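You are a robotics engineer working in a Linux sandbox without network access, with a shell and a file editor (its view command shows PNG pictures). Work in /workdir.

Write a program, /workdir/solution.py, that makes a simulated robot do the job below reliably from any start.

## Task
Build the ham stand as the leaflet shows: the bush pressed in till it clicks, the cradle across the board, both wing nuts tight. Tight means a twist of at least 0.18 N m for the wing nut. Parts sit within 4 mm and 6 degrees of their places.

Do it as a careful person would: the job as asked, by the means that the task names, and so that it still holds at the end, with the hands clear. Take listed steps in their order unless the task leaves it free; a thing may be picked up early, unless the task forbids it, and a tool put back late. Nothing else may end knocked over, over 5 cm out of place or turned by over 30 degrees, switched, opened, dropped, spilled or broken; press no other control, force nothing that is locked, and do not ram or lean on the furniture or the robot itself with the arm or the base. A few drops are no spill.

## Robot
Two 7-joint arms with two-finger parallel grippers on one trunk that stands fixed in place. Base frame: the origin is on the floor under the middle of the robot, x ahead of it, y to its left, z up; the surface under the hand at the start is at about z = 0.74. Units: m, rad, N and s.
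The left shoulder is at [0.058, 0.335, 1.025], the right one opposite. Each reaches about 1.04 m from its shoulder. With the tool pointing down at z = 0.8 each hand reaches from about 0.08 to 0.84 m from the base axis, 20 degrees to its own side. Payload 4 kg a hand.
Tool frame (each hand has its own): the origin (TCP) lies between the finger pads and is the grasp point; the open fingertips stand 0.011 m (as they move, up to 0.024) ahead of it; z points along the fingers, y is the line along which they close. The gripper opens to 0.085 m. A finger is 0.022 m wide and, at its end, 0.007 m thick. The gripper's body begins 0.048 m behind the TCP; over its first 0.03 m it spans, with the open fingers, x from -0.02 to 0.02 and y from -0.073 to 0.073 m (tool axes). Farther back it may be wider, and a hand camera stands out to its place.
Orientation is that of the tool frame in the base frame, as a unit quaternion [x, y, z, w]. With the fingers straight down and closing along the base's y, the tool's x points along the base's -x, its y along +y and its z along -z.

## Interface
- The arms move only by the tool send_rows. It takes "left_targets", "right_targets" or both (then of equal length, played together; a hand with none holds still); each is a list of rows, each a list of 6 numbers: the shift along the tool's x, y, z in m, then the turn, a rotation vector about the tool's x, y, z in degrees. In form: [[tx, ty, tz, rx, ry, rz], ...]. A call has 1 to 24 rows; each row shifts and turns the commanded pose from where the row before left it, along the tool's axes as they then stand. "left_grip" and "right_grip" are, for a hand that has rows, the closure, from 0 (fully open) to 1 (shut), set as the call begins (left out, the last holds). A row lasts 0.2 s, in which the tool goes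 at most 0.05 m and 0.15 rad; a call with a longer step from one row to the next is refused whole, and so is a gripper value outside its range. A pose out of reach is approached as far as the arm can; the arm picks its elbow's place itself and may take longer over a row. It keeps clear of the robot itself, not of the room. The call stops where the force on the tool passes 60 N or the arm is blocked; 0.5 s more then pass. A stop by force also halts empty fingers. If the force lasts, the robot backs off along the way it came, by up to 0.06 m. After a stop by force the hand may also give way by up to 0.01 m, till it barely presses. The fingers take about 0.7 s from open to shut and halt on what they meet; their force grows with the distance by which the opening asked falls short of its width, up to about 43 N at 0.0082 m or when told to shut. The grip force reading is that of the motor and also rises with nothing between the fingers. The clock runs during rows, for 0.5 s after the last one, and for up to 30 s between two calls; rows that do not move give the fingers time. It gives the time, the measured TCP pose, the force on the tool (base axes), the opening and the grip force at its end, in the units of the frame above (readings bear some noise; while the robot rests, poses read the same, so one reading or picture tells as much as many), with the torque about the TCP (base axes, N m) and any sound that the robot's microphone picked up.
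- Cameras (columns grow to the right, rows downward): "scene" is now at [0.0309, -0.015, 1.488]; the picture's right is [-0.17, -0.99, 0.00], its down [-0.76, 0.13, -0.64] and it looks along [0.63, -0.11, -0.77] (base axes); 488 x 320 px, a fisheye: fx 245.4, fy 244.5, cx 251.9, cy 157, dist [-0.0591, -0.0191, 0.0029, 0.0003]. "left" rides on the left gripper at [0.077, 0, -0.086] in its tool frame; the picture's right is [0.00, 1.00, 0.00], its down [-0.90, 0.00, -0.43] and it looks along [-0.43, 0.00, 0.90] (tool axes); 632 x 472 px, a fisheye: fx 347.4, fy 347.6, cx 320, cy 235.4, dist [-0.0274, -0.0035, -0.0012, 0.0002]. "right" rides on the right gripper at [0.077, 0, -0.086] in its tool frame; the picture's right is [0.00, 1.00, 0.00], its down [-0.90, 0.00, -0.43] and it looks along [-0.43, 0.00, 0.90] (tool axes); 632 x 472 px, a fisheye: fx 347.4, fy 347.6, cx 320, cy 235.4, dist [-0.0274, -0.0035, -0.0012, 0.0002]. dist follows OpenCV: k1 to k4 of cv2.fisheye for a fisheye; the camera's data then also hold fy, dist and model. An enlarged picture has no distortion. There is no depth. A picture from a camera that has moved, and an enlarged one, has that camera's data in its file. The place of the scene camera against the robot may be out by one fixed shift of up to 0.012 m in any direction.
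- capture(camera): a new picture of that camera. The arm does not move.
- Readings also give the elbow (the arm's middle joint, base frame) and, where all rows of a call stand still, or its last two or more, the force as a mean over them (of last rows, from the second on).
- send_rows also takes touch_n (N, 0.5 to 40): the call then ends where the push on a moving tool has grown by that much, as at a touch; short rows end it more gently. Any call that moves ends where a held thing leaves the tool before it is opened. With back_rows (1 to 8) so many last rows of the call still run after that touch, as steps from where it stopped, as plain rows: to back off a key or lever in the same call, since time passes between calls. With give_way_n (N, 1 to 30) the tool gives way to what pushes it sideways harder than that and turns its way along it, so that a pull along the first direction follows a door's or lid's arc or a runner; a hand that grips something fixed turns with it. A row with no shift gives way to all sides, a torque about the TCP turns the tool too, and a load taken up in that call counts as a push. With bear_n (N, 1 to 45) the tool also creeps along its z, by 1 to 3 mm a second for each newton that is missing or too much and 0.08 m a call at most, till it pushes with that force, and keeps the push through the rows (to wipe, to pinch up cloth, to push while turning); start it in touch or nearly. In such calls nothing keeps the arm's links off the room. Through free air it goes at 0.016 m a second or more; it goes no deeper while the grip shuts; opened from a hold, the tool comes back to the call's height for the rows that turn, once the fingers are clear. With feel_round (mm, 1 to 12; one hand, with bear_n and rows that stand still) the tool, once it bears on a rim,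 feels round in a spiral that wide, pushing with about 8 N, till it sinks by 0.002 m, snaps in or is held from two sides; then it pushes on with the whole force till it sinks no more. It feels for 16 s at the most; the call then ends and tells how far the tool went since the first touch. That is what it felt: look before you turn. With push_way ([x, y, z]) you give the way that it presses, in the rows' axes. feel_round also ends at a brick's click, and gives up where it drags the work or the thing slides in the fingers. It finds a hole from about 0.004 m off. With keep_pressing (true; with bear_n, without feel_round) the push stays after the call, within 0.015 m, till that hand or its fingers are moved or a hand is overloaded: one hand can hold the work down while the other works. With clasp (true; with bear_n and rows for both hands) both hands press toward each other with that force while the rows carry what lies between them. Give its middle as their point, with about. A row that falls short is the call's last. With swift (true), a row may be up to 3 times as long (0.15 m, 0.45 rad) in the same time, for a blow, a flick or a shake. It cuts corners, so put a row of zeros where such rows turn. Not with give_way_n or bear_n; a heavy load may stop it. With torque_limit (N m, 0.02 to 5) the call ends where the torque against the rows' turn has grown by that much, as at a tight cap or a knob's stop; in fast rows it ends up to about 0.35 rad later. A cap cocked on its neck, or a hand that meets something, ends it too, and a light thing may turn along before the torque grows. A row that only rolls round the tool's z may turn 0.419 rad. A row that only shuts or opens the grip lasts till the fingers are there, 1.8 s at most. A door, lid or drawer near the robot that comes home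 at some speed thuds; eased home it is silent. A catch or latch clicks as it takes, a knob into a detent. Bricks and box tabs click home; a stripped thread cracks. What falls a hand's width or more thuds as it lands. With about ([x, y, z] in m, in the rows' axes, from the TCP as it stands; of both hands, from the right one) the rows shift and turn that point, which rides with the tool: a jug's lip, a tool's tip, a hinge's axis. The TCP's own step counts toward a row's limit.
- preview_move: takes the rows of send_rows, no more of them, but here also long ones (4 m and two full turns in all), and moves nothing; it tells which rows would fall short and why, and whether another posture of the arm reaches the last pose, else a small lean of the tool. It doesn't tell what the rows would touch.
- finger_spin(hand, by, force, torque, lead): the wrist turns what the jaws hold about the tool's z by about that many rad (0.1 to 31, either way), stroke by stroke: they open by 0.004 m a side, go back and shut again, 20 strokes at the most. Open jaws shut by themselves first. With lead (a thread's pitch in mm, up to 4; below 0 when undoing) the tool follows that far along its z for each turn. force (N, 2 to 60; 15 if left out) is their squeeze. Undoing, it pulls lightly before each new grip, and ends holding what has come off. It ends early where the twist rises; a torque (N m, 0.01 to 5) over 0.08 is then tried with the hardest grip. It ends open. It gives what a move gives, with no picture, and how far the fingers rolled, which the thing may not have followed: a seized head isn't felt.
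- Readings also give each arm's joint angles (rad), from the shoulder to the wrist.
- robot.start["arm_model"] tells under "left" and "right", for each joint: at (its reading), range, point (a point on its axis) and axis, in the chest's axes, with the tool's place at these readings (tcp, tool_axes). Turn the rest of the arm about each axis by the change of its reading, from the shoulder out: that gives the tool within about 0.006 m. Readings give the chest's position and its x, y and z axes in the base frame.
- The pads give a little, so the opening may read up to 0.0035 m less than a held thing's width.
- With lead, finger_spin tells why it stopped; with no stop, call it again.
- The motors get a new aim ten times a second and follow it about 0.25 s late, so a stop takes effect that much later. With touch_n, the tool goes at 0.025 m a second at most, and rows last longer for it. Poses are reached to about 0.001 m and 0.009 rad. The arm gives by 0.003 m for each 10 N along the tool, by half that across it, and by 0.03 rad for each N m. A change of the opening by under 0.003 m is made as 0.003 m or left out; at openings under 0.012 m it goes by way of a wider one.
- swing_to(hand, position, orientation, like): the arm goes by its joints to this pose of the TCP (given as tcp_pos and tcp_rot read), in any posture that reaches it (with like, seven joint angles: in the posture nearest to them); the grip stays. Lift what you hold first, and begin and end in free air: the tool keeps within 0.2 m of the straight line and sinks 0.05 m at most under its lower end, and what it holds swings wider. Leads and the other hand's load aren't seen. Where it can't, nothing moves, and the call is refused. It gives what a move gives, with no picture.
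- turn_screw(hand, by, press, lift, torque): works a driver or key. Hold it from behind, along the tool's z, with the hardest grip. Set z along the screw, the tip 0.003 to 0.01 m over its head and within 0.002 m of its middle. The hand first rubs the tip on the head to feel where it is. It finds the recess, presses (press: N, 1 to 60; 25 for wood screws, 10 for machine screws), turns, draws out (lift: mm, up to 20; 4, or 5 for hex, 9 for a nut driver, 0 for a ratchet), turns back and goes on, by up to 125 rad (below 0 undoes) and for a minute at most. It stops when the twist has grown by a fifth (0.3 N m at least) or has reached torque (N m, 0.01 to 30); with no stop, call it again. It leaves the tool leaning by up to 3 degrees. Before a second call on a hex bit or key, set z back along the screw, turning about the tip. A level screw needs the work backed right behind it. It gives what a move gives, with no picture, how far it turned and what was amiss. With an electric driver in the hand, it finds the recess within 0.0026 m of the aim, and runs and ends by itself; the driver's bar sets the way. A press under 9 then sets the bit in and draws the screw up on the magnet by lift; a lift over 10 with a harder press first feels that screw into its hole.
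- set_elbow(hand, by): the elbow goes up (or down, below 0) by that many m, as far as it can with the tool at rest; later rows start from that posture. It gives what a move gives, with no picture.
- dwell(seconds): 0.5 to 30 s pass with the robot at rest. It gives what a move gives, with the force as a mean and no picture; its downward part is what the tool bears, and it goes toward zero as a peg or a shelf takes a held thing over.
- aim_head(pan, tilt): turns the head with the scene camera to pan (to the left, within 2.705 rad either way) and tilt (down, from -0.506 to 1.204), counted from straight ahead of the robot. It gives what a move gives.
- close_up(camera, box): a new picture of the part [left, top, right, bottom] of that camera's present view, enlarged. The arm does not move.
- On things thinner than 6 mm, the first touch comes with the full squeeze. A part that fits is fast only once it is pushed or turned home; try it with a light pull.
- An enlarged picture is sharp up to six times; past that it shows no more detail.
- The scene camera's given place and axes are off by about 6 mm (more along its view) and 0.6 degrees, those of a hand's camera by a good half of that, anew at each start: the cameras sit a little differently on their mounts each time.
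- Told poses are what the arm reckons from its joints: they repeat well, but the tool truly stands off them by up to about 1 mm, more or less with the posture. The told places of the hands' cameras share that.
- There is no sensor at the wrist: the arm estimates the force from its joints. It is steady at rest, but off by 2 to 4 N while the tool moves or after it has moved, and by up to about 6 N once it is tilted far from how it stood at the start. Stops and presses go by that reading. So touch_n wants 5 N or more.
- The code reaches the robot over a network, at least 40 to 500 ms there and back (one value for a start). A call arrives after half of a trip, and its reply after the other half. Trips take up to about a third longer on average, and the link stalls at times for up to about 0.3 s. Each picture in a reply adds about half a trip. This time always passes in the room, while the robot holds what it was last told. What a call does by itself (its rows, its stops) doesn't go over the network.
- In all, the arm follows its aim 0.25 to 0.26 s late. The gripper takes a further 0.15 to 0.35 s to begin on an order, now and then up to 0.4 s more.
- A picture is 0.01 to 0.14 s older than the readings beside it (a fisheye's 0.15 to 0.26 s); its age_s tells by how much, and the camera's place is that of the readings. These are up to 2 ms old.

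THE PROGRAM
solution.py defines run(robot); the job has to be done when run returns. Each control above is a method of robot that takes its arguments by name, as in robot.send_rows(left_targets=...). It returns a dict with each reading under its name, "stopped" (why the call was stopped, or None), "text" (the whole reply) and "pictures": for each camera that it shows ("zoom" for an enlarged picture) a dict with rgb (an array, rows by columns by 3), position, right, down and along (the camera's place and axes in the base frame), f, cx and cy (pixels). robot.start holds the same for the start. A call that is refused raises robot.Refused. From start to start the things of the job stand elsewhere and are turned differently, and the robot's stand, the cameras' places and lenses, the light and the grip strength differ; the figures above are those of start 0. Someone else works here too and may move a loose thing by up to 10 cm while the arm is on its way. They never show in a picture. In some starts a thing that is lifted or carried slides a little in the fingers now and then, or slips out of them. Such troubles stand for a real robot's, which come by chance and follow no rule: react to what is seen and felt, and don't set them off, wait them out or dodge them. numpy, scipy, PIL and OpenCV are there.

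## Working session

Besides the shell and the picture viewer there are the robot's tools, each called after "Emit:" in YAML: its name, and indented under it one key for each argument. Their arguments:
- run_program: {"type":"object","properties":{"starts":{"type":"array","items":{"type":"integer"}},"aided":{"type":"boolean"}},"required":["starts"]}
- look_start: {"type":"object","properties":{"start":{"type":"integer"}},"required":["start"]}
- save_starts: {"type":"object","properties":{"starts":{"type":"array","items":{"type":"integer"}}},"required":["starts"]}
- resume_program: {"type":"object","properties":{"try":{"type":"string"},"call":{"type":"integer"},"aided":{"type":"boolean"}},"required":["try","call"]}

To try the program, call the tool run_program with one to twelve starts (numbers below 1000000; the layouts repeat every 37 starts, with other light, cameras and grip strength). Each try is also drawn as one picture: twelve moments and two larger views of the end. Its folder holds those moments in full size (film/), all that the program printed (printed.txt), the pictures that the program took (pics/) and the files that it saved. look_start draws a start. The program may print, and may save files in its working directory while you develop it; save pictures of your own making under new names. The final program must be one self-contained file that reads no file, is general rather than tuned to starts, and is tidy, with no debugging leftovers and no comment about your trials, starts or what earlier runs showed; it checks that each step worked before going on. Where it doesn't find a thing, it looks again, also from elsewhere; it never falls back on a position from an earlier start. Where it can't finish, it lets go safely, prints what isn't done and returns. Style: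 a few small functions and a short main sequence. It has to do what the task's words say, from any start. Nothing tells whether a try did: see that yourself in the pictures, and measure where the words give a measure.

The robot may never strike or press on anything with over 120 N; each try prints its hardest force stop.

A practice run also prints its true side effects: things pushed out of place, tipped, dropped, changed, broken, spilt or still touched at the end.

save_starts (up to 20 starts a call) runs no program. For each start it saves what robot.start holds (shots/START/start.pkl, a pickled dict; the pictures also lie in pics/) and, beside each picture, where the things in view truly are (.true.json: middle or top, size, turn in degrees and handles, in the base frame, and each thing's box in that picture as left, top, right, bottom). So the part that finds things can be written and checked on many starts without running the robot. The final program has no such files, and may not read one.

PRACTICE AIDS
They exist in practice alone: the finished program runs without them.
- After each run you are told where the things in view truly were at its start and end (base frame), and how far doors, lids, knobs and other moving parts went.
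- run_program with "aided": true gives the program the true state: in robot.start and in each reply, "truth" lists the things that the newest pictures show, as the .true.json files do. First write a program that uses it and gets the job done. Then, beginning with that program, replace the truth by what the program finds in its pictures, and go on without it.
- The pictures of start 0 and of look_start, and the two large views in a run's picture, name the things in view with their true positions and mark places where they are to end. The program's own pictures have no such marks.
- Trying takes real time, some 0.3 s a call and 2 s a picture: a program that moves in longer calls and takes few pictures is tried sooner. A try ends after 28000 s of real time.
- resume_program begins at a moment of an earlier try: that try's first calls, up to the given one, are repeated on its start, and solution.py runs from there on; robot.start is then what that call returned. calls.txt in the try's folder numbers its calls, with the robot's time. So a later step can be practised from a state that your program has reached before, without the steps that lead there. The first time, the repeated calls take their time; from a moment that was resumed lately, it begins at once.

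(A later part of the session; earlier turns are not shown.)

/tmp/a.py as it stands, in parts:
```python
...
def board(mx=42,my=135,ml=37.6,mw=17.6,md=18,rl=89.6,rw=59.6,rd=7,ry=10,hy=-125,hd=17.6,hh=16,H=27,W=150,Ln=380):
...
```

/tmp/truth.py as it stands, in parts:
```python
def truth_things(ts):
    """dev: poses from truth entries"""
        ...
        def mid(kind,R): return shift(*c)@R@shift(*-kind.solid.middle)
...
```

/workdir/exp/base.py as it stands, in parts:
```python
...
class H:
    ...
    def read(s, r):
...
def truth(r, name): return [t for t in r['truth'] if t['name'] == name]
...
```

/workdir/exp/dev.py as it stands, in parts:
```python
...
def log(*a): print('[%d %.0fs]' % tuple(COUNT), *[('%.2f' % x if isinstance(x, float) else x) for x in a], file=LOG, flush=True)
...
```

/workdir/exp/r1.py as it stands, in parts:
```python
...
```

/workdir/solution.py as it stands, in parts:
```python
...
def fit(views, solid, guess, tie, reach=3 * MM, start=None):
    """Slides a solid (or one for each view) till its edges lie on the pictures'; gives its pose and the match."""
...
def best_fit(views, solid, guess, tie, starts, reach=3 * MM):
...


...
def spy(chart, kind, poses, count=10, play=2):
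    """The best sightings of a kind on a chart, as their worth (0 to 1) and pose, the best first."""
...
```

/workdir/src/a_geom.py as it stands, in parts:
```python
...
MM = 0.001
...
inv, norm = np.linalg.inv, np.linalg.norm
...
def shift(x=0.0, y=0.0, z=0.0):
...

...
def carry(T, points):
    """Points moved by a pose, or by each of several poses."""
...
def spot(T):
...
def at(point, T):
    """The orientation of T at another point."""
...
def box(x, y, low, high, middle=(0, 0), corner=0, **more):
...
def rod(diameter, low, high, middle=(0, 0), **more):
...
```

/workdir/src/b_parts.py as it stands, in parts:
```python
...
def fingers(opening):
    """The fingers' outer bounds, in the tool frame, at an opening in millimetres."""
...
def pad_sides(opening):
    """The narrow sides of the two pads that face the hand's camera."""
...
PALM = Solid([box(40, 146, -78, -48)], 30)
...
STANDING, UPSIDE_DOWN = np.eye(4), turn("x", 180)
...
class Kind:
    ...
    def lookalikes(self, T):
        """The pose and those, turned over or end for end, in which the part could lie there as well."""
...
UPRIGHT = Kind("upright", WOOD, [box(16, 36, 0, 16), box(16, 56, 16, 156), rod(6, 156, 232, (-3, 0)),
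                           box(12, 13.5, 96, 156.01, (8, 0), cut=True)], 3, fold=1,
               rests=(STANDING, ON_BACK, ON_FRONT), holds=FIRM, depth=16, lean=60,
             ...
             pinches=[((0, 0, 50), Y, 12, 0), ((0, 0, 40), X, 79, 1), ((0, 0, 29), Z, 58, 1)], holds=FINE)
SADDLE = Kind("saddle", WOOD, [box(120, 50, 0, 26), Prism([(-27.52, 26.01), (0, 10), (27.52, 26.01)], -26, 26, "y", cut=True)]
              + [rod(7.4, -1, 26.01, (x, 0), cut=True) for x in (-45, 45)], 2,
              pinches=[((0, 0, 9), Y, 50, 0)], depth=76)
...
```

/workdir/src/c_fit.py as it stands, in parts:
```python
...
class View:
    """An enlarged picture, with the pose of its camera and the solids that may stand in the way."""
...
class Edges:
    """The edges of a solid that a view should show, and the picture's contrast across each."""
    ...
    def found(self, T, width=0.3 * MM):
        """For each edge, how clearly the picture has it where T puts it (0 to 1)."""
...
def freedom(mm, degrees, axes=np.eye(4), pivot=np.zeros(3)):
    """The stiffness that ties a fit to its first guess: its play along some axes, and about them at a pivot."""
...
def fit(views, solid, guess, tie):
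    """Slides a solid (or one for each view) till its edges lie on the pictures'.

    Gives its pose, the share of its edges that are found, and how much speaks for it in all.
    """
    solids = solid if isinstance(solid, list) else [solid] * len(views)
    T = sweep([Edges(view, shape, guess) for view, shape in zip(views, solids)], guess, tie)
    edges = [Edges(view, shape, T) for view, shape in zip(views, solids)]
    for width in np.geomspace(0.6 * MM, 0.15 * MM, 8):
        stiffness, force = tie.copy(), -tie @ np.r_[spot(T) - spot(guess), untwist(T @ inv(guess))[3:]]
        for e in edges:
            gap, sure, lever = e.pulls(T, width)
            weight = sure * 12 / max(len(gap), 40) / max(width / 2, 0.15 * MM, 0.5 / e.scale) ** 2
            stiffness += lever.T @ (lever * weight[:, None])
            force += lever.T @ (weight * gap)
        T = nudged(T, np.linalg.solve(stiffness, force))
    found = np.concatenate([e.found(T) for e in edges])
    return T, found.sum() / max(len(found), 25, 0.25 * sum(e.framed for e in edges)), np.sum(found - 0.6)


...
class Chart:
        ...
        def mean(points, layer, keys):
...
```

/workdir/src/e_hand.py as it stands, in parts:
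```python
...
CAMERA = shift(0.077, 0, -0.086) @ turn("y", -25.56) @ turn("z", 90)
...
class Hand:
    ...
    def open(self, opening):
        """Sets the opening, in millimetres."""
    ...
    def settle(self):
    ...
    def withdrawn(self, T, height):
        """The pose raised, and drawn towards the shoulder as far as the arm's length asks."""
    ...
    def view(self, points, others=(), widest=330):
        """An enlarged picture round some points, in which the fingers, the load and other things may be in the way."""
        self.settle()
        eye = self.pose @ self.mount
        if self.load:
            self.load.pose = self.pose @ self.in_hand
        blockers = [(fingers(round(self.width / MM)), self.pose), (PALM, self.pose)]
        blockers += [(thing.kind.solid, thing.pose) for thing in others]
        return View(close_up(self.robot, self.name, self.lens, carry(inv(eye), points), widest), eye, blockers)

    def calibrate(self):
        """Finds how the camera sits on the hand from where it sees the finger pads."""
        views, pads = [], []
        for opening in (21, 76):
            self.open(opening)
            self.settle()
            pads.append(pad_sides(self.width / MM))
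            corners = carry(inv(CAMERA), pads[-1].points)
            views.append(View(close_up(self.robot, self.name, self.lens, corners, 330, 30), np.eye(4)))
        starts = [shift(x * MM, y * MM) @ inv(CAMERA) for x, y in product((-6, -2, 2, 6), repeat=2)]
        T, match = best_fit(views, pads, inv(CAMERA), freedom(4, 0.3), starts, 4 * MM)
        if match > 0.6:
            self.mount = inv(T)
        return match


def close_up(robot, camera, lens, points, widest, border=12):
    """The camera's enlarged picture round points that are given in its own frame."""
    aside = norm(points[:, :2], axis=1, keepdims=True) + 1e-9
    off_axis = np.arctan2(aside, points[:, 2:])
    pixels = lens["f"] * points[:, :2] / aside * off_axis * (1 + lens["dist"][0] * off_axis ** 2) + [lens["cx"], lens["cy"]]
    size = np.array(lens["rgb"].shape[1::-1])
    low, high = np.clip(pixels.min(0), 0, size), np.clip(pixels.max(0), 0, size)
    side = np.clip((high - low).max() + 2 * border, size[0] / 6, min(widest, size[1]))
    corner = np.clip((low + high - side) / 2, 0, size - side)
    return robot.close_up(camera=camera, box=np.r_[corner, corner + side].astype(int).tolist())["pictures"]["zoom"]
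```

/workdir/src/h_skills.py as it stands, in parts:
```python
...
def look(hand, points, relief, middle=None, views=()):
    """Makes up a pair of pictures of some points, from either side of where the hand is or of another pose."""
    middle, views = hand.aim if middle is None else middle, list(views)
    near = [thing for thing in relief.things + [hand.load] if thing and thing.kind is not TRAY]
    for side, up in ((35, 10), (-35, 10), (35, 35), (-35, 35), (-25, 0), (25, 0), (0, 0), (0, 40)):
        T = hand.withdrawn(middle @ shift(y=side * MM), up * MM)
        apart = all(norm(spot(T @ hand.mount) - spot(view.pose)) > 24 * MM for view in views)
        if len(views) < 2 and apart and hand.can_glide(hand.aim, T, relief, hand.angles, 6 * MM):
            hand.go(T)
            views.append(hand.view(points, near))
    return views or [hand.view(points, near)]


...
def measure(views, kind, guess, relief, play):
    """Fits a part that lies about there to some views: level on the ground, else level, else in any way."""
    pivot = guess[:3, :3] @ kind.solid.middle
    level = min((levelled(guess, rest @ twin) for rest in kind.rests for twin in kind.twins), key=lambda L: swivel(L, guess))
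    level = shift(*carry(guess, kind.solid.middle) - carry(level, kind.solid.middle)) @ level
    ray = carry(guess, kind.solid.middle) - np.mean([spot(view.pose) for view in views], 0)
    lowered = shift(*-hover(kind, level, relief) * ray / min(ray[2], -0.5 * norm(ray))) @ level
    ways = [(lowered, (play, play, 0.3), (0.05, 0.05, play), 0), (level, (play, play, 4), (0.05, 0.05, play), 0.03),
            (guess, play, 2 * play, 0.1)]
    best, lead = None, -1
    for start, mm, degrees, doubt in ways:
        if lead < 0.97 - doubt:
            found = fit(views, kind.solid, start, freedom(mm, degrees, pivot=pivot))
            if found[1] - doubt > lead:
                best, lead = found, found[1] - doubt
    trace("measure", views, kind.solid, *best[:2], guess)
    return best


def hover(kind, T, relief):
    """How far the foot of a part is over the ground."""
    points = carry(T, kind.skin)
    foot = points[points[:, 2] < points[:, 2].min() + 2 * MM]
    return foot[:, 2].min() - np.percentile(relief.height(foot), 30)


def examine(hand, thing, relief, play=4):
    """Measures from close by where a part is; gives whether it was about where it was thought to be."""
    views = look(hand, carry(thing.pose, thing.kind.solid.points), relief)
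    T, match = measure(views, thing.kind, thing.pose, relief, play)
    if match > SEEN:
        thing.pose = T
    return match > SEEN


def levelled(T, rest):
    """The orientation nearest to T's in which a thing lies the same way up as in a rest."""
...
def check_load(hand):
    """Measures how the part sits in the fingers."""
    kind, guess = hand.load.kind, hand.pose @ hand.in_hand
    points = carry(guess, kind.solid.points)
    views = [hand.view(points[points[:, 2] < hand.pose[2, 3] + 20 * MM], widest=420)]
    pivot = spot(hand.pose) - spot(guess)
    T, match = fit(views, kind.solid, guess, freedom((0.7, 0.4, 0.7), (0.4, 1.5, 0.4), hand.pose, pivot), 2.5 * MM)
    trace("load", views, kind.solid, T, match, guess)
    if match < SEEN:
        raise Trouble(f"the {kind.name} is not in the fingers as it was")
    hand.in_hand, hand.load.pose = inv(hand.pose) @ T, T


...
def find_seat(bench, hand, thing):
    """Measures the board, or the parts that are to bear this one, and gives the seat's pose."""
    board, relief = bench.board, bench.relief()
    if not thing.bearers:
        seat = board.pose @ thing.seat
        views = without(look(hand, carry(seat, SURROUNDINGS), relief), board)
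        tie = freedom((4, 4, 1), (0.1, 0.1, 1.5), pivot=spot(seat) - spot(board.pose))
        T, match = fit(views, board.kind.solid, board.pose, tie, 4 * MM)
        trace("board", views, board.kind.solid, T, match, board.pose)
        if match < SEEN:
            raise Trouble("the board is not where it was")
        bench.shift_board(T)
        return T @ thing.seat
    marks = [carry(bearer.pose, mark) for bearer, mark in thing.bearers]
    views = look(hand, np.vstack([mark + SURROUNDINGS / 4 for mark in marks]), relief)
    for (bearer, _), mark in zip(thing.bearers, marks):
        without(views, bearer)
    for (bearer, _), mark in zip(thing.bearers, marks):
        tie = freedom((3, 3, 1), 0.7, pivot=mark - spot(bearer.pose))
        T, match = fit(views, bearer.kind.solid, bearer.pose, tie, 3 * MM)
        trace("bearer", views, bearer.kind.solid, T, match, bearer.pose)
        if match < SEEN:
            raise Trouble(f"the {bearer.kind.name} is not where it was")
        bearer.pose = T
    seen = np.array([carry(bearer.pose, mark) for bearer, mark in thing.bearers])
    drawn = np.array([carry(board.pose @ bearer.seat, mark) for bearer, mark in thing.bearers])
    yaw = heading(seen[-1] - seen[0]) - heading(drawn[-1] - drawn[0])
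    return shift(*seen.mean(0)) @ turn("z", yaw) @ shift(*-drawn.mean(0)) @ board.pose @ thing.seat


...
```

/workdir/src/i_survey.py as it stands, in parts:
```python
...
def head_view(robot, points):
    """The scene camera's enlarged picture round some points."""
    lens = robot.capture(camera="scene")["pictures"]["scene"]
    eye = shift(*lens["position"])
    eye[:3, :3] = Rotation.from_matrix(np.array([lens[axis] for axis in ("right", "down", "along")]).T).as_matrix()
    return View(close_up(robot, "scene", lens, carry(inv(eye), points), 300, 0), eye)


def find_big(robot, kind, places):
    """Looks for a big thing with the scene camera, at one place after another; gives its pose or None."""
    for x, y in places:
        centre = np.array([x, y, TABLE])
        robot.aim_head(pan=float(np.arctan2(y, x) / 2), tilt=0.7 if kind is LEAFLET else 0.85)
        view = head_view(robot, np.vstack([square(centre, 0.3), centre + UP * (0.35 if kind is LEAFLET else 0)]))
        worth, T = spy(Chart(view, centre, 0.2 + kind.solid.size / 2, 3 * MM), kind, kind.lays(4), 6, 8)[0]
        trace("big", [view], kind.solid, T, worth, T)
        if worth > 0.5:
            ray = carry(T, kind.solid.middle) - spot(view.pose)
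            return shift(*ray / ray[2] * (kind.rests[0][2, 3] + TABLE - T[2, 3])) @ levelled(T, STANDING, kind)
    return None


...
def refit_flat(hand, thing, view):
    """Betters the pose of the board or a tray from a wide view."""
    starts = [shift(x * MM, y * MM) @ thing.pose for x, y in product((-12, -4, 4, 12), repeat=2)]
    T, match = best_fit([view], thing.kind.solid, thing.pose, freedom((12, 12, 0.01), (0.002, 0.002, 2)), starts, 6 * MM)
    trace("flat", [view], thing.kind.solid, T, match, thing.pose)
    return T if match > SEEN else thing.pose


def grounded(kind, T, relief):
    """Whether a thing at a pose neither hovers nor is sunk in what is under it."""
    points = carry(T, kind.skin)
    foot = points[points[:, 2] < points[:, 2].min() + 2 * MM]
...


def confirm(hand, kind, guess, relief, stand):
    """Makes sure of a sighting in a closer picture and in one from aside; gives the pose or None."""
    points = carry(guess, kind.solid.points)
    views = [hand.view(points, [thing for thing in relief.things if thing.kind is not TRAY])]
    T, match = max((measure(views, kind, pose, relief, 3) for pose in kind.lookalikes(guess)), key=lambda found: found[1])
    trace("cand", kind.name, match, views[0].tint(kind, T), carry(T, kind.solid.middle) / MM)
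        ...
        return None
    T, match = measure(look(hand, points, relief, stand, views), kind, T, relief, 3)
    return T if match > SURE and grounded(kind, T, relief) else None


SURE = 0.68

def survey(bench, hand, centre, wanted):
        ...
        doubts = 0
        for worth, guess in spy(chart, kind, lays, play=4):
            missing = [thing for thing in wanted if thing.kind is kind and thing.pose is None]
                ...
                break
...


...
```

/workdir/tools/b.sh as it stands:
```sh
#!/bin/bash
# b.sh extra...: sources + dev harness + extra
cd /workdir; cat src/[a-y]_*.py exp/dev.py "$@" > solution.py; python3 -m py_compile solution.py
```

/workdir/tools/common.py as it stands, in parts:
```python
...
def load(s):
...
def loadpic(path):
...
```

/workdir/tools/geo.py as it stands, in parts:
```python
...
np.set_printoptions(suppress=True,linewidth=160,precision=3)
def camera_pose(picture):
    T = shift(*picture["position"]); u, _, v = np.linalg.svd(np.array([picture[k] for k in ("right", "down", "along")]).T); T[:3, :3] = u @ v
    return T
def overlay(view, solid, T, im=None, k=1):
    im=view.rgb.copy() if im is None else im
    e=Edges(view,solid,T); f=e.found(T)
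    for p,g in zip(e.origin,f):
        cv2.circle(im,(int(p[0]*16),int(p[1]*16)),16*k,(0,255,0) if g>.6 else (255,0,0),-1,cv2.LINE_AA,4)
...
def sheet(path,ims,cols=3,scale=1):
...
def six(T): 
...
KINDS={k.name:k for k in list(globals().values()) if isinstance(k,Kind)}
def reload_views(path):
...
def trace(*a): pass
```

View /workdir/view/a.png

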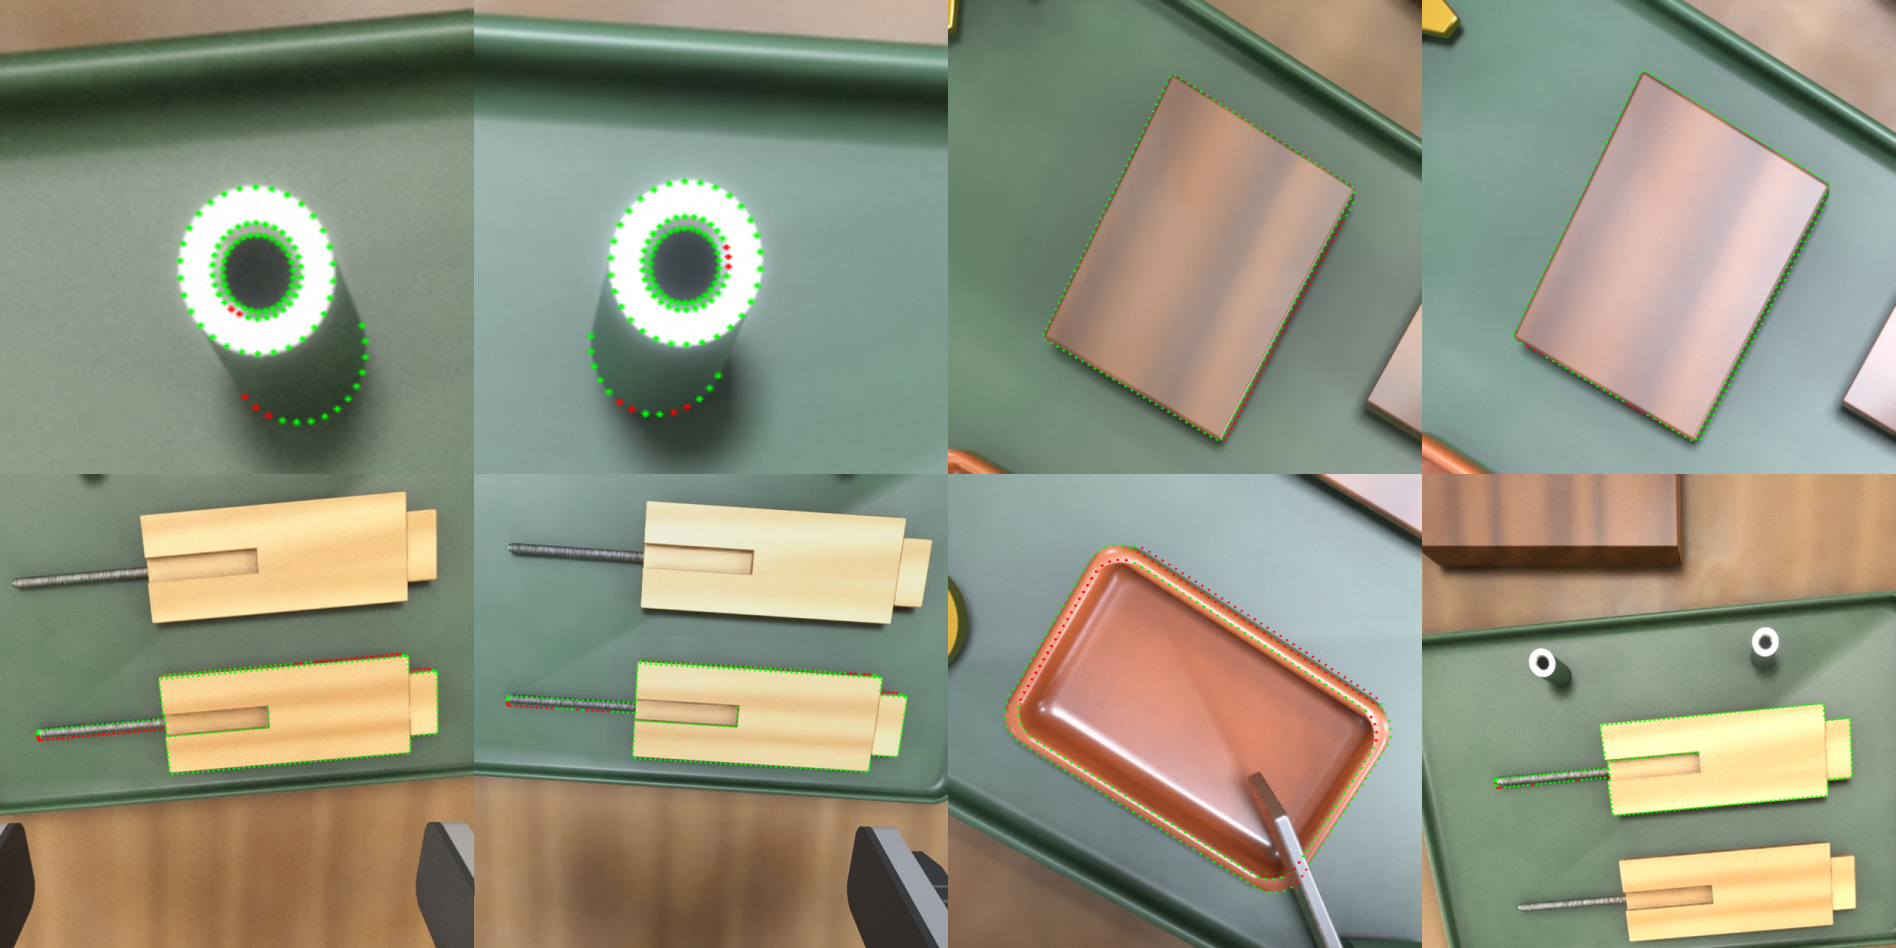

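```bash
cd /workdir && python3 - <<'E'
s=open('src/h_skills.py').read()
s=s.replace("(level, (play, play, 4), (0.05, 0.05, play), 0.03),\n            (guess, play, 2 * play, 0.1)]","(level, (play, play, 4), (0.05, 0.05, play), 0.04),\n            (guess, play, 2 * play, 0.22)]")
s=s.replace('''    for side, up in ((35, 10), (-35, 10), (35, 35), (-35, 35), (-25, 0), (25, 0), (0, 0), (0, 40)):
        T = hand.withdrawn(middle @ shift(y=side * MM), up * MM)
        apart = all(norm(spot(T @ hand.mount) - spot(view.pose)) > 24 * MM for view in views)
''','''    step = max(35 * MM, 0.2 * norm(spot(middle @ hand.mount) - points.mean(0)))
    for side, up in ((1, 10), (-1, 10), (1, 35), (-1, 35), (-0.7, 0), (0.7, 0), (0, 0), (0, 40)):
        T = hand.withdrawn(middle @ shift(y=side * step), up * MM)
        apart = all(norm(spot(T @ hand.mount) - spot(view.pose)) > 0.68 * step for view in views)
''')
s=s.replace("    T, match = measure(views, thing.kind, thing.pose, relief, play)","    T, match, _ = measure(views, thing.kind, thing.pose, relief, play)")
s=s.replace("T, match = fit(views, kind.solid, guess, freedom((0.7, 0.4, 0.7), (0.4, 1.5, 0.4), hand.pose, pivot), 2.5 * MM)","T, match, _ = fit(views, kind.solid, guess, freedom((1, 0.4, 1), (0.4, 1.5, 0.4), hand.pose, pivot))")
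s=s.replace("T, match = fit(views, board.kind.solid, board.pose, tie, 4 * MM)","T, match, _ = fit(views, board.kind.solid, board.pose, tie)")
s=s.replace("T, match = fit(views, bearer.kind.solid, bearer.pose, tie, 3 * MM)","T, match, _ = fit(views, bearer.kind.solid, bearer.pose, tie)")
s=s.replace("freedom((4, 4, 1), (0.1, 0.1, 1.5), pivot","freedom((5, 5, 0.5), (0.05, 0.05, 1.5), pivot")
open('src/h_skills.py','w').write(s)
s=open('src/e_hand.py').read()
s=s.replace('''        starts = [shift(x * MM, y * MM) @ inv(CAMERA) for x, y in product((-6, -2, 2, 6), repeat=2)]
        T, match = best_fit(views, pads, inv(CAMERA), freedom(4, 0.3), starts, 4 * MM)
''','''        T, match, _ = fit(views, pads, inv(CAMERA), freedom(3, 0.3))
''')
open('src/e_hand.py','w').write(s)
s=open('src/i_survey.py').read()
s=s.replace("levelled(T, STANDING, kind)","levelled(T, STANDING)")
s=s.replace('''    starts = [shift(x * MM, y * MM) @ thing.pose for x, y in product((-12, -4, 4, 12), repeat=2)]
    T, match = best_fit([view], thing.kind.solid, thing.pose, freedom((12, 12, 0.01), (0.002, 0.002, 2)), starts, 6 * MM)
''','''    T, match, _ = fit([view], thing.kind.solid, thing.pose, freedom((10, 10, 0.01), (0.002, 0.002, 2)))
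''')
a=s.index('def grounded('); b=s.index('def confirm(')
s=s[:a]+s[b:]
s=s.replace("T, match = max((measure(views, kind, pose, relief, 3) for pose in kind.lookalikes(guess)), key=lambda found: found[1])","T, match, _ = max((measure(views, kind, pose, relief, 3) for pose in kind.lookalikes(guess)), key=lambda found: found[2])")
s=s.replace('''    T, match = measure(look(hand, points, relief, stand, views), kind, T, relief, 3)
    return T if match > SURE and grounded(kind, T, relief) else None''','''    views = look(hand, points, relief, stand, views)
    T, match, _ = max((measure(views, kind, pose, relief, 3) for pose in kind.lookalikes(T)), key=lambda found: found[2])
    trace("ground", match, hover(kind, T, relief) / MM)
    return T if match > SURE and -5 * MM < hover(kind, T, relief) < 15 * MM else None''')
s=s.replace("spy(chart, kind, lays, play=4)","spy(chart, kind, lays, 10, 3)")
open('src/i_survey.py','w').write(s)
E
cat > /tmp/t.py <<'E'
exec(open('/workdir/tools/geo.py').read())
# calibration check with the new fit, on saved pictures
import json
for d in ('013_start3','013_start8','013_start9','013_start12'):
    L=[l for l in open('runs/%s/log.txt'%d) if ' cal ' in l]; fs=sorted(glob.glob('runs/%s/pics/*_zoom.png'%d))
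    for h in (0,1):
        vs=[View(loadpic(f),np.eye(4)) for f in fs[2*h:2*h+2]]
        T,m,_=fit(vs,[pad_sides(21),pad_sides(76)],inv(CAMERA),freedom(3,0.3))
        print(L[h].strip()[-62:],'| %.2f'%m,six(inv(CAMERA)@inv(T)))
E
python3 /tmp/t.py; python3 tools/bench_measure.py 013_start8 013_start9 | cut -c1-110
```

```text
[7 9s] cal 0.9839022 [-0.27  2.41  2.46  0.4   0.19  0.07] | 0.98 [-0.15  2.06  2.6   0.17  0.12  0.07]
[14 17s] cal 0.9970217 [-0.61  2.9  -1.44 -0.1  -0.09 -0.47] | 1.00 [-0.58  3.14 -0.8  -0.03 -0.09 -0.42]
[7 10s] cal 0.977617 [1.49 0.74 0.81 0.04 0.12 0.06] | 0.98 [1.57 0.56 0.12 0.   0.07 0.06]
[14 21s] cal 0.9824827 [-0.23 -1.09  3.37  0.18  0.11  0.18] | 0.97 [-0.17 -0.9   3.71  0.25  0.07  0.16]
[7 8s] cal 0.99658954 [ 0.49  0.11 -6.82 -0.13 -0.16  0.07] | 1.00 [ 0.37  0.26 -7.11 -0.01 -0.11  0.05]
[14 16s] cal 0.9938601 [-0.47 -2.36  0.17  0.06  0.05  0.48] | 0.99 [-0.56 -2.67 -0.29 -0.06  0.08  0.42]
[7 9s] cal 0.9991971 [-2.14  0.46 -0.27  0.19 -0.03 -0.09] | 1.00 [-2.18  0.14 -0.92  0.09 -0.02 -0.08]
[14 18s] cal 0.9958863 [-5.14  0.3  -0.94  0.18  0.21  0.09] | 1.00 [-4.91 -0.01 -0.78 -0.02  0.11  0.13]
upright
  s8 006 n1 old 0.87 1.9/-1.5/7  new 0.71 0.8/-0.7/1 0.2s ev 32 alt ['-72', '-60', '21']
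  s8 010 n2 old 0.85 2.1/-1.4/7  new 0.70 1.7/-1.3/0 0.4s ev 59 alt ['-150', '-147', '57']
  s8 011 n1 old 0.84 0.3/-0.8/0  new 0.82 0.7/-0.5/0 0.2s ev 51 alt ['-51', '-51', '44']
  s9 009 n1 old 0.99 2.2/-1.1/2  new 0.90 2.3/-0.6/1 0.2s ev 72 alt ['-53', '-55', '59']
  s9 010 n2 old 0.92 2.1/-1.0/1  new 0.94 2.1/-1.0/1 0.5s ev 157 alt ['-110', '-124', '120']
  s9 011 n1 old 0.84 2.0/-1.8/1  new 0.80 1.9/-0.7/1 0.2s ev 56 alt ['-70', '-56', '43']
  s9 015 n2 old 0.87 2.5/-2.8/7  new 0.74 2.1/-0.9/1 0.5s ev 82 alt ['-118', '-129', '54']
  s9 019 n1 old 0.90 2.6/-3.4/6  new 0.81 2.1/-0.7/1 0.2s ev 62 alt ['-63', '-52', '60']
sleeve
  s8 016 n1 old 0.94 1.1/-0.3/10  new 0.93 1.1/-0.5/10 0.1s
  s8 017 n2 old 0.94 1.4/+1.1/9  new 0.93 1.1/-0.1/11 0.3s
  s8 018 n1 old 0.97 0.8/-0.3/4  new 0.97 0.8/-0.5/5 0.1s
  s8 019 n2 old 0.96 1.2/+1.2/6  new 0.96 0.9/-0.0/5 0.3s
  s9 029 n1 old 0.93 1.2/-0.3/8  new 0.94 1.2/-0.5/9 0.1s
  s9 030 n2 old 0.92 1.3/+0.6/8  new 0.92 1.4/-0.2/9 0.4s
  s9 031 n1 old 0.91 1.6/-0.3/5  new 0.91 1.5/-0.5/5 0.2s
  s9 032 n2 old 0.92 1.7/+0.0/5  new 0.92 1.5/-0.4/6 0.4s
saddle
  s8 024 n1 old 0.79 3.5/-5.1/8  new 0.88 1.4/-0.2/0 0.2s
  s8 025 n2 old 0.78 2.7/-3.4/9  new 0.89 1.4/-0.2/0 0.5s
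  s8 027 n1 old 0.50 2.4/+2.4/9  new 0.85 1.4/-0.5/0 0.2s
  s9 038 n1 old 0.85 3.5/-5.5/7  new 0.90 2.4/+0.9/0 0.3s
  s9 039 n2 old 0.88 2.3/-0.2/0  new 0.85 2.3/-0.5/0 0.6s
bar
  s8 028 n1 old 0.99 1.9/-0.4/0  new 0.99 1.9/-0.5/0 0.2s
  s8 029 n2 old 0.97 1.5/+1.3/0  new 0.94 1.5/+1.3/0 0.4s
  s9 040 n1 old 0.99 3.1/-1.4/0  new 0.99 3.1/-1.5/0 0.2s
  s9 041 n2 old 0.93 2.9/-0.6/0  new 0.93 2.9/-0.6/0 0.4s
dish
  s8 030 n1 old 0.91 2.3/-2.1/6  new 0.91 1.5/-0.5/0 0.2s
  s8 031 n2 old 0.84 2.0/-1.1/5  new 0.75 1.6/-0.3/0 0.3s
  s9 043 n2 old 0.73 2.9/-2.5/0  new 0.79 3.1/-3.4/0 0.8s
brace
  s8 032 n1 old 0.97 1.2/-5.6/7  new 0.81 1.4/-3.6/0 0.2s
  s8 033 n2 old 0.93 0.7/-3.8/7  new 0.82 0.4/-5.2/0 0.4s
  s9 044 n1 old 1.00 2.1/-8.7/6  new 0.99 2.1/-6.6/0 0.3s
  s9 045 n2 old 0.95 1.9/-6.3/0  new 0.88 1.5/-7.6/0 0.4s
bush
  s8 034 n1 old 0.97 1.6/+0.7/0  new 0.98 1.7/+0.1/0 0.1s ev 62 alt ['-40']
  s8 036 n2 old 0.97 1.7/+1.7/0  new 0.97 1.8/+0.6/0 0.3s ev 119 alt ['-83']
  s9 048 n2 old 0.97 2.8/+1.8/0  new 0.97 2.8/+0.6/0 0.3s ev 120 alt ['-66']
wing nut
  s8 037 n1 old 0.78 3.5/-5.4/7  new 0.87 1.6/-0.1/1 0.2s ev 73 alt ['-12']
  s8 039 n2 old 0.89 1.8/+1.9/1  new 0.84 1.4/+0.5/1 0.4s ev 127 alt ['-41']
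  s8 040 n1 old 0.83 1.5/-1.6/10  new 0.85 1.2/-0.1/0 0.2s ev 59 alt ['-14']
  s8 042 n2 old 0.88 1.6/+1.7/0  new 0.87 1.4/+0.4/0 0.4s ev 138 alt ['-44']
  s9 049 n1 old 0.73 3.2/-6.0/7  new 0.86 2.7/-0.1/1 0.2s ev 69 alt ['-20']
  s9 051 n2 old 0.83 3.1/+1.8/1  new 0.82 2.6/+0.4/1 0.4s ev 118 alt ['-69']
  s9 052 n1 old 0.92 2.7/-0.7/0  new 0.93 2.7/-0.8/0 0.2s ev 87 alt []
  s9 053 n2 old 0.93 2.5/-0.8/0  new 0.93 2.5/-0.8/0 0.3s ev 186 alt []
```

```bash
cd /workdir && sed -i 's/np.sum(found - 0.6)/np.sum(found - 0.4)/' src/c_fit.py && cat > /tmp/t.py <<'E'
exec(open('/workdir/tools/geo.py').read()); exec(open('/workdir/tools/truth.py').read())
ims=[]
for s,n in ((8,6),(9,19)):
    st,ts=load(s); tr=truth_things(ts); D,vs=reload_views('runs/013_start%d/v%03d.pkl'%(s,n)); k=KINDS[D['kind']]
    T0=min([T for kk,T in tr if kk is k],key=lambda T:norm(carry(T,k.solid.middle)-carry(D['guess'],k.solid.middle)))
    T,m,ev=fit(vs[:1],k.solid,T0,freedom((3,3,.1),(.05,.05,1),pivot=T0[:3,:3]@k.solid.middle))
    v=vs[0]; e=Edges(v,k.solid,T); f=e.found(T); im=cv2.resize(v.rgb,None,fx=3,fy=3,interpolation=cv2.INTER_CUBIC)
    for p,g in zip((e.origin+.5)*3-.5,f): cv2.circle(im,(int(p[0]*16),int(p[1]*16)),28,(int(255*(1-g)),int(255*g),0),-1,cv2.LINE_AA,4)
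    y=int(e.origin[:,1].mean()*3); ims.append(im[y-260:y+260]); print(e.scale)
sheet('view/a.png',ims,1,0.9)
E
python3 /tmp/t.py
```

```text
2295.8740530056552
2265.153627353045
```

View /workdir/view/a.png

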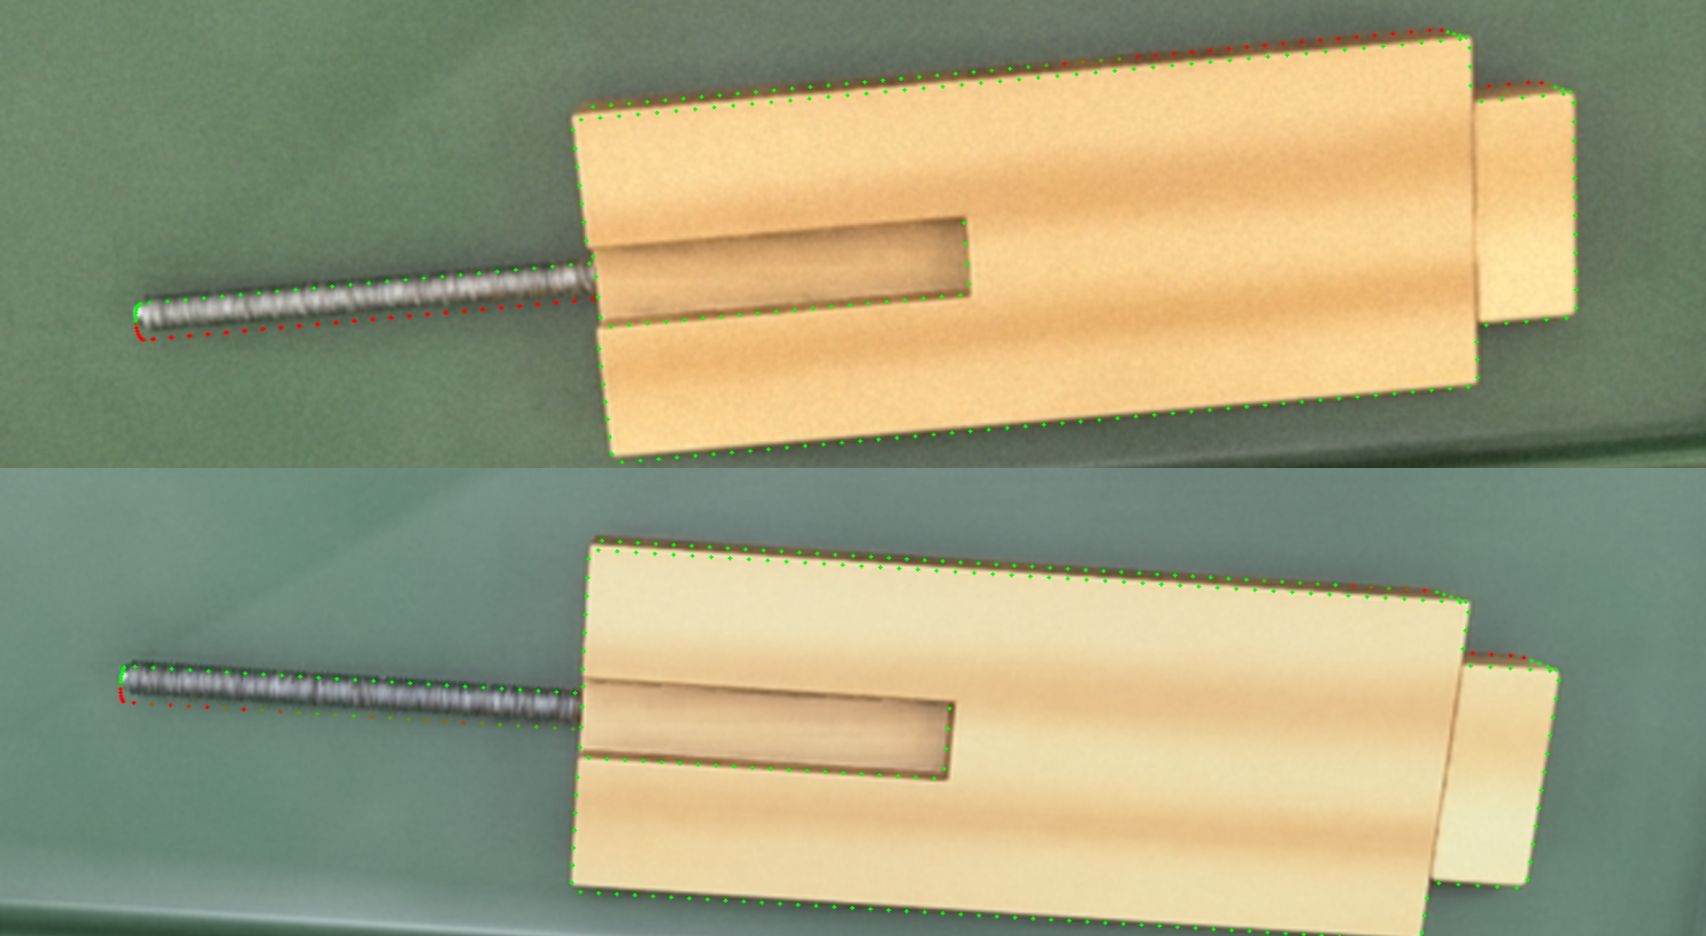

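```bash
cd /workdir && python3 - <<'E'
s=open('src/b_parts.py').read()
s=s.replace("box(12, 13.5, 96, 156.01, (8, 0), cut=True)","box(6.02, 13.5, 96, 156.01, (5, 0), cut=True)")
s=s.replace('(27.52, 26.01)], -26, 26, "y", cut=True)','(27.52, 26.01)], -25.01, 25.01, "y", cut=True)')
s=s.replace('rod(7.4, -1, 26.01','rod(7.4, -0.01, 26.01')
open('src/b_parts.py','w').write(s)
E
python3 tools/bench_measure.py 013_start8 013_start9 013_start3 013_start12| cut -c1-110 | sed -n '/^upright/,/^sleeve/p;/^saddle/,/^bar/p'; tools/b.sh exp/r1.py
```

```text
upright
  s8 006 n1 old 0.87 1.9/-1.5/7  new 0.74 0.8/-0.6/1 0.2s ev 115 alt ['-9', '-6', '74']
  s8 010 n2 old 0.85 2.1/-1.4/7  new 0.70 1.2/-0.7/0 0.4s ev 194 alt ['-31', '-40', '189']
  s8 011 n1 old 0.84 0.3/-0.8/0  new 0.85 0.7/-0.5/0 0.2s ev 123 alt ['4', '-9', '84']
  s9 009 n1 old 0.99 2.2/-1.1/2  new 0.92 2.3/-0.6/1 0.2s ev 147 alt ['3', '-12', '103']
  s9 010 n2 old 0.92 2.1/-1.0/1  new 0.91 2.1/-0.7/1 0.4s ev 281 alt ['-1', '-24', '203']
  s9 011 n1 old 0.84 2.0/-1.8/1  new 0.88 1.3/-0.7/0 0.2s ev 155 alt ['-15', '-29', '99']
  s9 015 n2 old 0.87 2.5/-2.8/7  new 0.73 1.5/-0.8/0 0.4s ev 218 alt ['-20', '-36', '163']
  s9 019 n1 old 0.90 2.6/-3.4/6  new 0.80 1.8/-0.7/0 0.2s ev 131 alt ['-7', '-1', '103']
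  s3 009 n1 old 0.94 1.6/-1.9/7  new 0.95 1.0/-0.5/0 0.2s ev 183 alt ['-0', '-5', '120']
  s3 010 n2 old 0.79 2.7/-5.4/11  new 0.96 0.9/-0.6/0 0.3s ev 384 alt ['10', '-5', '214']
  s3 011 n1 old 0.80 2.6/-4.8/11  new 0.98 0.5/-0.6/0 0.2s ev 190 alt ['15', '-0', '111']
  s3 019 n1 old 0.92 1.1/-0.8/0  new 0.95 1.1/-0.6/0 0.2s ev 183 alt ['14', '3', '131']
  s3 020 n2 old 0.93 1.0/-0.2/0  new 0.92 1.0/-0.4/0 0.4s ev 321 alt ['22', '-16', '234']
  s12 006 n1 old 0.92 1.5/-1.5/0  new 0.88 1.4/-1.8/0 0.2s ev 160 alt ['8', '4', '108']
  s12 014 n1 old 0.95 1.4/-1.6/0  new 0.90 1.4/-2.1/0 0.2s ev 166 alt ['-7', '-7', '110']
  s12 019 n1 old 0.93 0.7/-0.6/0  new 0.91 0.8/-3.5/0 0.2s ev 158 alt ['0', '-12', '125']
sleeve
saddle
  s8 024 n1 old 0.79 3.5/-5.2/8  new 0.89 1.4/-0.3/0 0.2s
  s8 025 n2 old 0.78 2.7/-3.4/9  new 0.89 1.4/-0.3/0 0.5s
  s8 027 n1 old 0.50 2.4/+2.4/9  new 0.94 1.4/-0.6/0 0.2s
  s9 038 n1 old 0.85 3.5/-5.5/7  new 0.92 2.3/+0.5/0 0.3s
  s9 039 n2 old 0.88 2.3/-0.2/0  new 0.88 2.3/-0.6/0 0.5s
  s3 037 n1 old 0.96 0.9/-0.9/0  new 0.97 0.9/-0.7/0 0.2s
  s3 038 n2 old 0.96 0.9/-0.7/0  new 0.96 0.9/-0.7/0 0.3s
  s12 036 n1 old 0.94 0.9/-0.6/0  new 0.96 0.9/-0.6/0 0.2s
  s12 037 n2 old 0.96 1.1/-0.5/0  new 0.96 1.1/-0.6/0 0.4s
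bar
```

```bash
cd /workdir && cat runs/013_start8/pics/$(ls runs/013_start8/pics | grep json | sed -n 20p); echo; cat > /tmp/t.py <<'E'
exec(open('/workdir/tools/geo.py').read())
st,ts=load(8); print(st['left_tcp_rot'],st['left_tcp_pos'],st['left_joint angles']); print({k:v for k,v in st['pictures']['left'].items() if k!='rgb'})
# told camera axes against TCP-derived axes over a run
import json
pics=[loadpic(f) for f in sorted(glob.glob('runs/013_start8/pics/*_zoom.png'))]
for f in sorted(glob.glob('runs/013_start8/v*.pkl'))[5:48:2]:
    D,vs=reload_views(f); v=vs[-1]
    p=[p for p in pics if p['rgb'].shape==v.rgb.shape and abs(p['f']-v.f)<1e-6 and abs(p['cx']-v.centre[0])<1e-6]
    if p: print(f[-7:-4],six(inv(v.pose)@camera_pose(p[0])),np.round(spot(v.pose),3))
E
python3 /tmp/t.py
```

```text
{"position": [0.541, 0.499, 1.0797], "right": [-1.0, 0.0001, -0.0005], "down": [-0.0, 0.9765, 0.2153], "along": [0.0006, 0.2153, -0.9765], "f": 637.8, "cx": 234.8, "cy": 566.6, "age_s": 0.187}
[0.001, 1.0, 0.0, 0.0] [0.4924, 0.2297, 0.9908] [-0.169, 0.435, -0.579, 1.567, 0.248, 1.216, 2.686]
{'position': array([0.416, 0.229, 1.077]), 'right': array([ 0.002,  1.   , -0.   ]), 'down': array([ 0.903, -0.001,  0.43 ]), 'along': array([ 0.43 , -0.001, -0.903]), 'f': 347.4, 'cx': 320.0, 'cy': 235.4, 'fy': 347.6, 'dist': array([-0.027, -0.004, -0.001,  0.   ]), 'model': 'fisheye', 'age_s': 0.163}
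006 [-1.72 -1.17 -1.15 -0.04 -0.17  0.01] [0.504 0.5   1.069]
008 [-1.72 -1.17 -1.15 -0.04 -0.17  0.01] [0.504 0.5   1.069]
010 [-1.49 -0.92 -0.95  0.09 -0.15 -0.  ] [0.47  0.5   1.079]
012 [-1.49 -0.92 -0.95  0.09 -0.15 -0.01] [0.47  0.5   1.079]
014 [-1.49 -0.92 -0.95  0.09 -0.15 -0.01] [0.47  0.5   1.079]
016 [-1.69 -0.84 -1.24  0.11 -0.15 -0.06] [0.539 0.5   1.079]
018 [-1.59 -1.06 -1.19  0.09 -0.15 -0.07] [0.47  0.5   1.079]
020 [ 0.32  1.16 -3.68 -0.12 -0.1  -0.16] [ 0.522 -0.163  1.066]
022 [ 0.32  1.16 -3.68 -0.12 -0.1  -0.16] [ 0.522 -0.163  1.066]
024 [ 0.32  1.16 -3.68 -0.12 -0.1  -0.16] [ 0.522 -0.163  1.066]
026 [ 0.18  1.   -3.71 -0.14 -0.14 -0.1 ] [ 0.552 -0.146  1.076]
028 [ 0.18  1.   -3.71 -0.14 -0.14 -0.1 ] [ 0.552 -0.146  1.076]
030 [ 0.21  1.18 -3.88 -0.15 -0.13 -0.09] [ 0.491 -0.181  1.076]
032 [ 0.03  1.25 -3.66 -0.15 -0.12 -0.09] [ 0.552 -0.146  1.076]
034 [ 0.42  1.01 -3.82 -0.14 -0.09 -0.16] [ 0.491 -0.181  1.076]
036 [ 0.26  1.05 -3.7  -0.15 -0.14 -0.1 ] [ 0.552 -0.145  1.076]
038 [ 0.26  1.07 -3.8  -0.15 -0.15 -0.1 ] [ 0.552 -0.145  1.076]
040 [ 0.23  1.05 -3.4  -0.13 -0.1  -0.17] [ 0.491 -0.181  1.076]
042 [ 0.35  1.05 -3.5  -0.12 -0.13 -0.08] [ 0.552 -0.146  1.077]
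044 [ 0.32  1.2  -3.88 -0.12 -0.11 -0.18] [ 0.492 -0.181  1.076]
```

```bash
cd /workdir && cat > /tmp/t.py <<'E'
exec(open('/workdir/tools/geo.py').read()); exec(open('/workdir/tools/truth.py').read())
res=[]
for s in (3,8,9,12):
    d='runs/013_start%d'%s
    S=pickle.load(open(glob.glob(d+'/state_*.pkl')[0],'rb')); st,ts=load(s); tr=truth_things(ts)
    pics=[loadpic(f) for f in sorted(glob.glob(d+'/pics/*_zoom.png'))]
    for f in sorted(glob.glob(d+'/v*.pkl')):
        D=pickle.load(open(f,'rb'))
        if D['tag']!='measure' or len(D['views'])<2 or D['match']<0.7 or D['kind'] in('holder','brace','dish'): continue
        D,vs=reload_views(f); k=KINDS[D['kind']]; mid=lambda T:carry(T,k.solid.middle)
        T0=min([T for kk,T in tr if kk is k],key=lambda T:norm(mid(T)-mid(D['guess'])))
        mount=S['hands'][0 if vs[0].pose[1,3]>0.1 else 1]['mount']; row=[]
        base=[v.pose.copy() for v in vs]
        for mode in range(3):
            for v,B in zip(vs,base):
                p=[p for p in pics if p['rgb'].shape==v.rgb.shape and abs(p['f']-v.f)<1e-6 and abs(p['cx']-v.centre[0])<1e-6 and np.array_equal(p['rgb'],v.rgb)][0]
                tool=B@inv(mount); told=camera_pose(p)@inv(CAMERA)
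                v.pose=[tool,at(spot(tool),told),told][mode]@mount
            # per-view fits at the true height: their disagreement
            tie=freedom((3,3,.01),(.01,.01,1),pivot=T0[:3,:3]@k.solid.middle)
            a,b=[mid(fit([v],k.solid,T0,tie)[0]) for v in vs]; row.append((a-b)[:2]*1000)
        res.append(row); print(s,k.name[:4],np.round(row,2).tolist())
print(np.sqrt(np.mean(np.sum(np.array(res)**2,2),0)),np.median(norm(np.array(res),axis=2),0))
E
python3 /tmp/t.py | tail -22
```

```text
9 upri [[-0.23, 0.45], [-0.15, 0.52], [-0.41, -0.06]]
9 upri [[0.17, -0.56], [0.14, -0.47], [0.09, 0.01]]
9 upri [[-0.13, 0.54], [-0.12, 0.31], [0.11, 0.46]]
9 slee [[0.22, 0.01], [0.21, 0.05], [0.18, 0.41]]
9 slee [[-0.03, -0.12], [-0.1, -0.04], [0.04, -0.08]]
9 sadd [[0.04, -0.13], [-0.03, -0.07], [-0.18, -0.12]]
9 bar [[0.12, -0.08], [0.19, -0.13], [0.22, -0.41]]
9 bush [[0.3, 0.53], [0.07, 0.2], [-0.06, 0.32]]
9 wing [[-0.55, -0.72], [-0.3, -0.27], [-0.18, -0.37]]
9 wing [[-0.08, -0.35], [0.19, 0.12], [0.09, 0.16]]
12 upri [[-0.0, 0.14], [-0.06, 0.1], [0.09, 0.13]]
12 upri [[0.14, 0.08], [0.19, 0.17], [0.2, -0.1]]
12 upri [[-0.48, -0.41], [-0.46, -0.52], [-0.28, -0.04]]
12 slee [[0.13, 0.1], [-0.29, -0.32], [-0.37, -0.27]]
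12 slee [[-0.38, -0.72], [-0.07, -0.64], [-0.14, -0.22]]
12 crad [[-0.64, 0.01], [0.02, -0.32], [-0.01, 0.26]]
12 sadd [[0.19, -0.23], [0.05, -0.02], [-0.12, -0.2]]
12 bar [[-0.36, -0.24], [-0.24, -0.24], [0.22, 0.06]]
12 bush [[0.2, -0.13], [0.3, -0.1], [0.48, -0.09]]
12 wing [[-0.52, -0.3], [-0.14, -0.01], [-0.21, -0.01]]
12 wing [[0.49, 0.17], [0.45, 0.1], [0.31, 0.03]]
[0.509 0.386 0.37 ] [0.43  0.313 0.263]
```

```bash
cd /workdir && python3 - <<'E'
s=open('src/e_hand.py').read()
a=s.index("        self.settle()\n        eye = self.pose @ self.mount"); b=s.index("    def calibrate(")
s=s[:a]+'''        self.settle()
        picture = close_up(self.robot, self.name, self.lens, carry(inv(self.pose @ self.mount), points), widest)
        self.pose = at(spot(self.pose), camera_pose(picture) @ inv(CAMERA))
        if self.load:
            self.load.pose = self.pose @ self.in_hand
        blockers = [(fingers(round(self.width / MM)), self.pose), (PALM, self.pose)]
        return View(picture, self.pose @ self.mount, blockers + [(thing.kind.solid, thing.pose) for thing in others])

'''+s[b:]
s=s.replace('''def close_up(robot,''','''def camera_pose(picture):
    T = shift(*picture["position"])
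    T[:3, :3] = Rotation.from_matrix(np.array([picture[axis] for axis in ("right", "down", "along")]).T).as_matrix()
    return T


def close_up(robot,''')
open('src/e_hand.py','w').write(s)
s=open('src/i_survey.py').read()
s=s.replace('''    eye = shift(*lens["position"])
    eye[:3, :3] = Rotation.from_matrix(np.array([lens[axis] for axis in ("right", "down", "along")]).T).as_matrix()
''','''    eye = camera_pose(lens)
''')
s=s.replace("max((measure(views, kind, pose, relief, 3) for pose in kind.lookalikes(guess)), key=lambda found: found[2])","identify(views, kind, guess, relief)")
s=s.replace("max((measure(views, kind, pose, relief, 3) for pose in kind.lookalikes(T)), key=lambda found: found[2])","identify(views, kind, T, relief)")
s=s.replace("SURE = 0.68","SURE = 0.65")
open('src/i_survey.py','w').write(s)
s=open('src/h_skills.py').read()
s=s.replace('''def hover(''','''def identify(views, kind, guess, relief):
    """Measures a part in the way round that the views speak for."""
    return max((measure(views, kind, pose, relief, 3) for pose in kind.lookalikes(guess)), key=lambda found: found[2])


def hover(''')
open('src/h_skills.py','w').write(s)
E
tools/b.sh exp/r1.py; cat > tools/lg.sh <<'E'
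#!/bin/bash
# lg.sh RUN [from-call]: short log
d=$(ls -d /workdir/runs/$1* | tail -1)
awk -v from=${2:-0} '{ if (match($0,/^\[[0-9]+/)) c=substr($0,2,RLENGTH-1)+0; if (c>=from) print }' $d/log.txt | sed 's/\(\.[0-9][0-9]\)[0-9]*/\1/g; s/  */ /g; s/stopped in row.*asked.*/touch/' | cut -c1-${3:-150}
E
chmod +x tools/lg.sh
```

```text
(no output)
```

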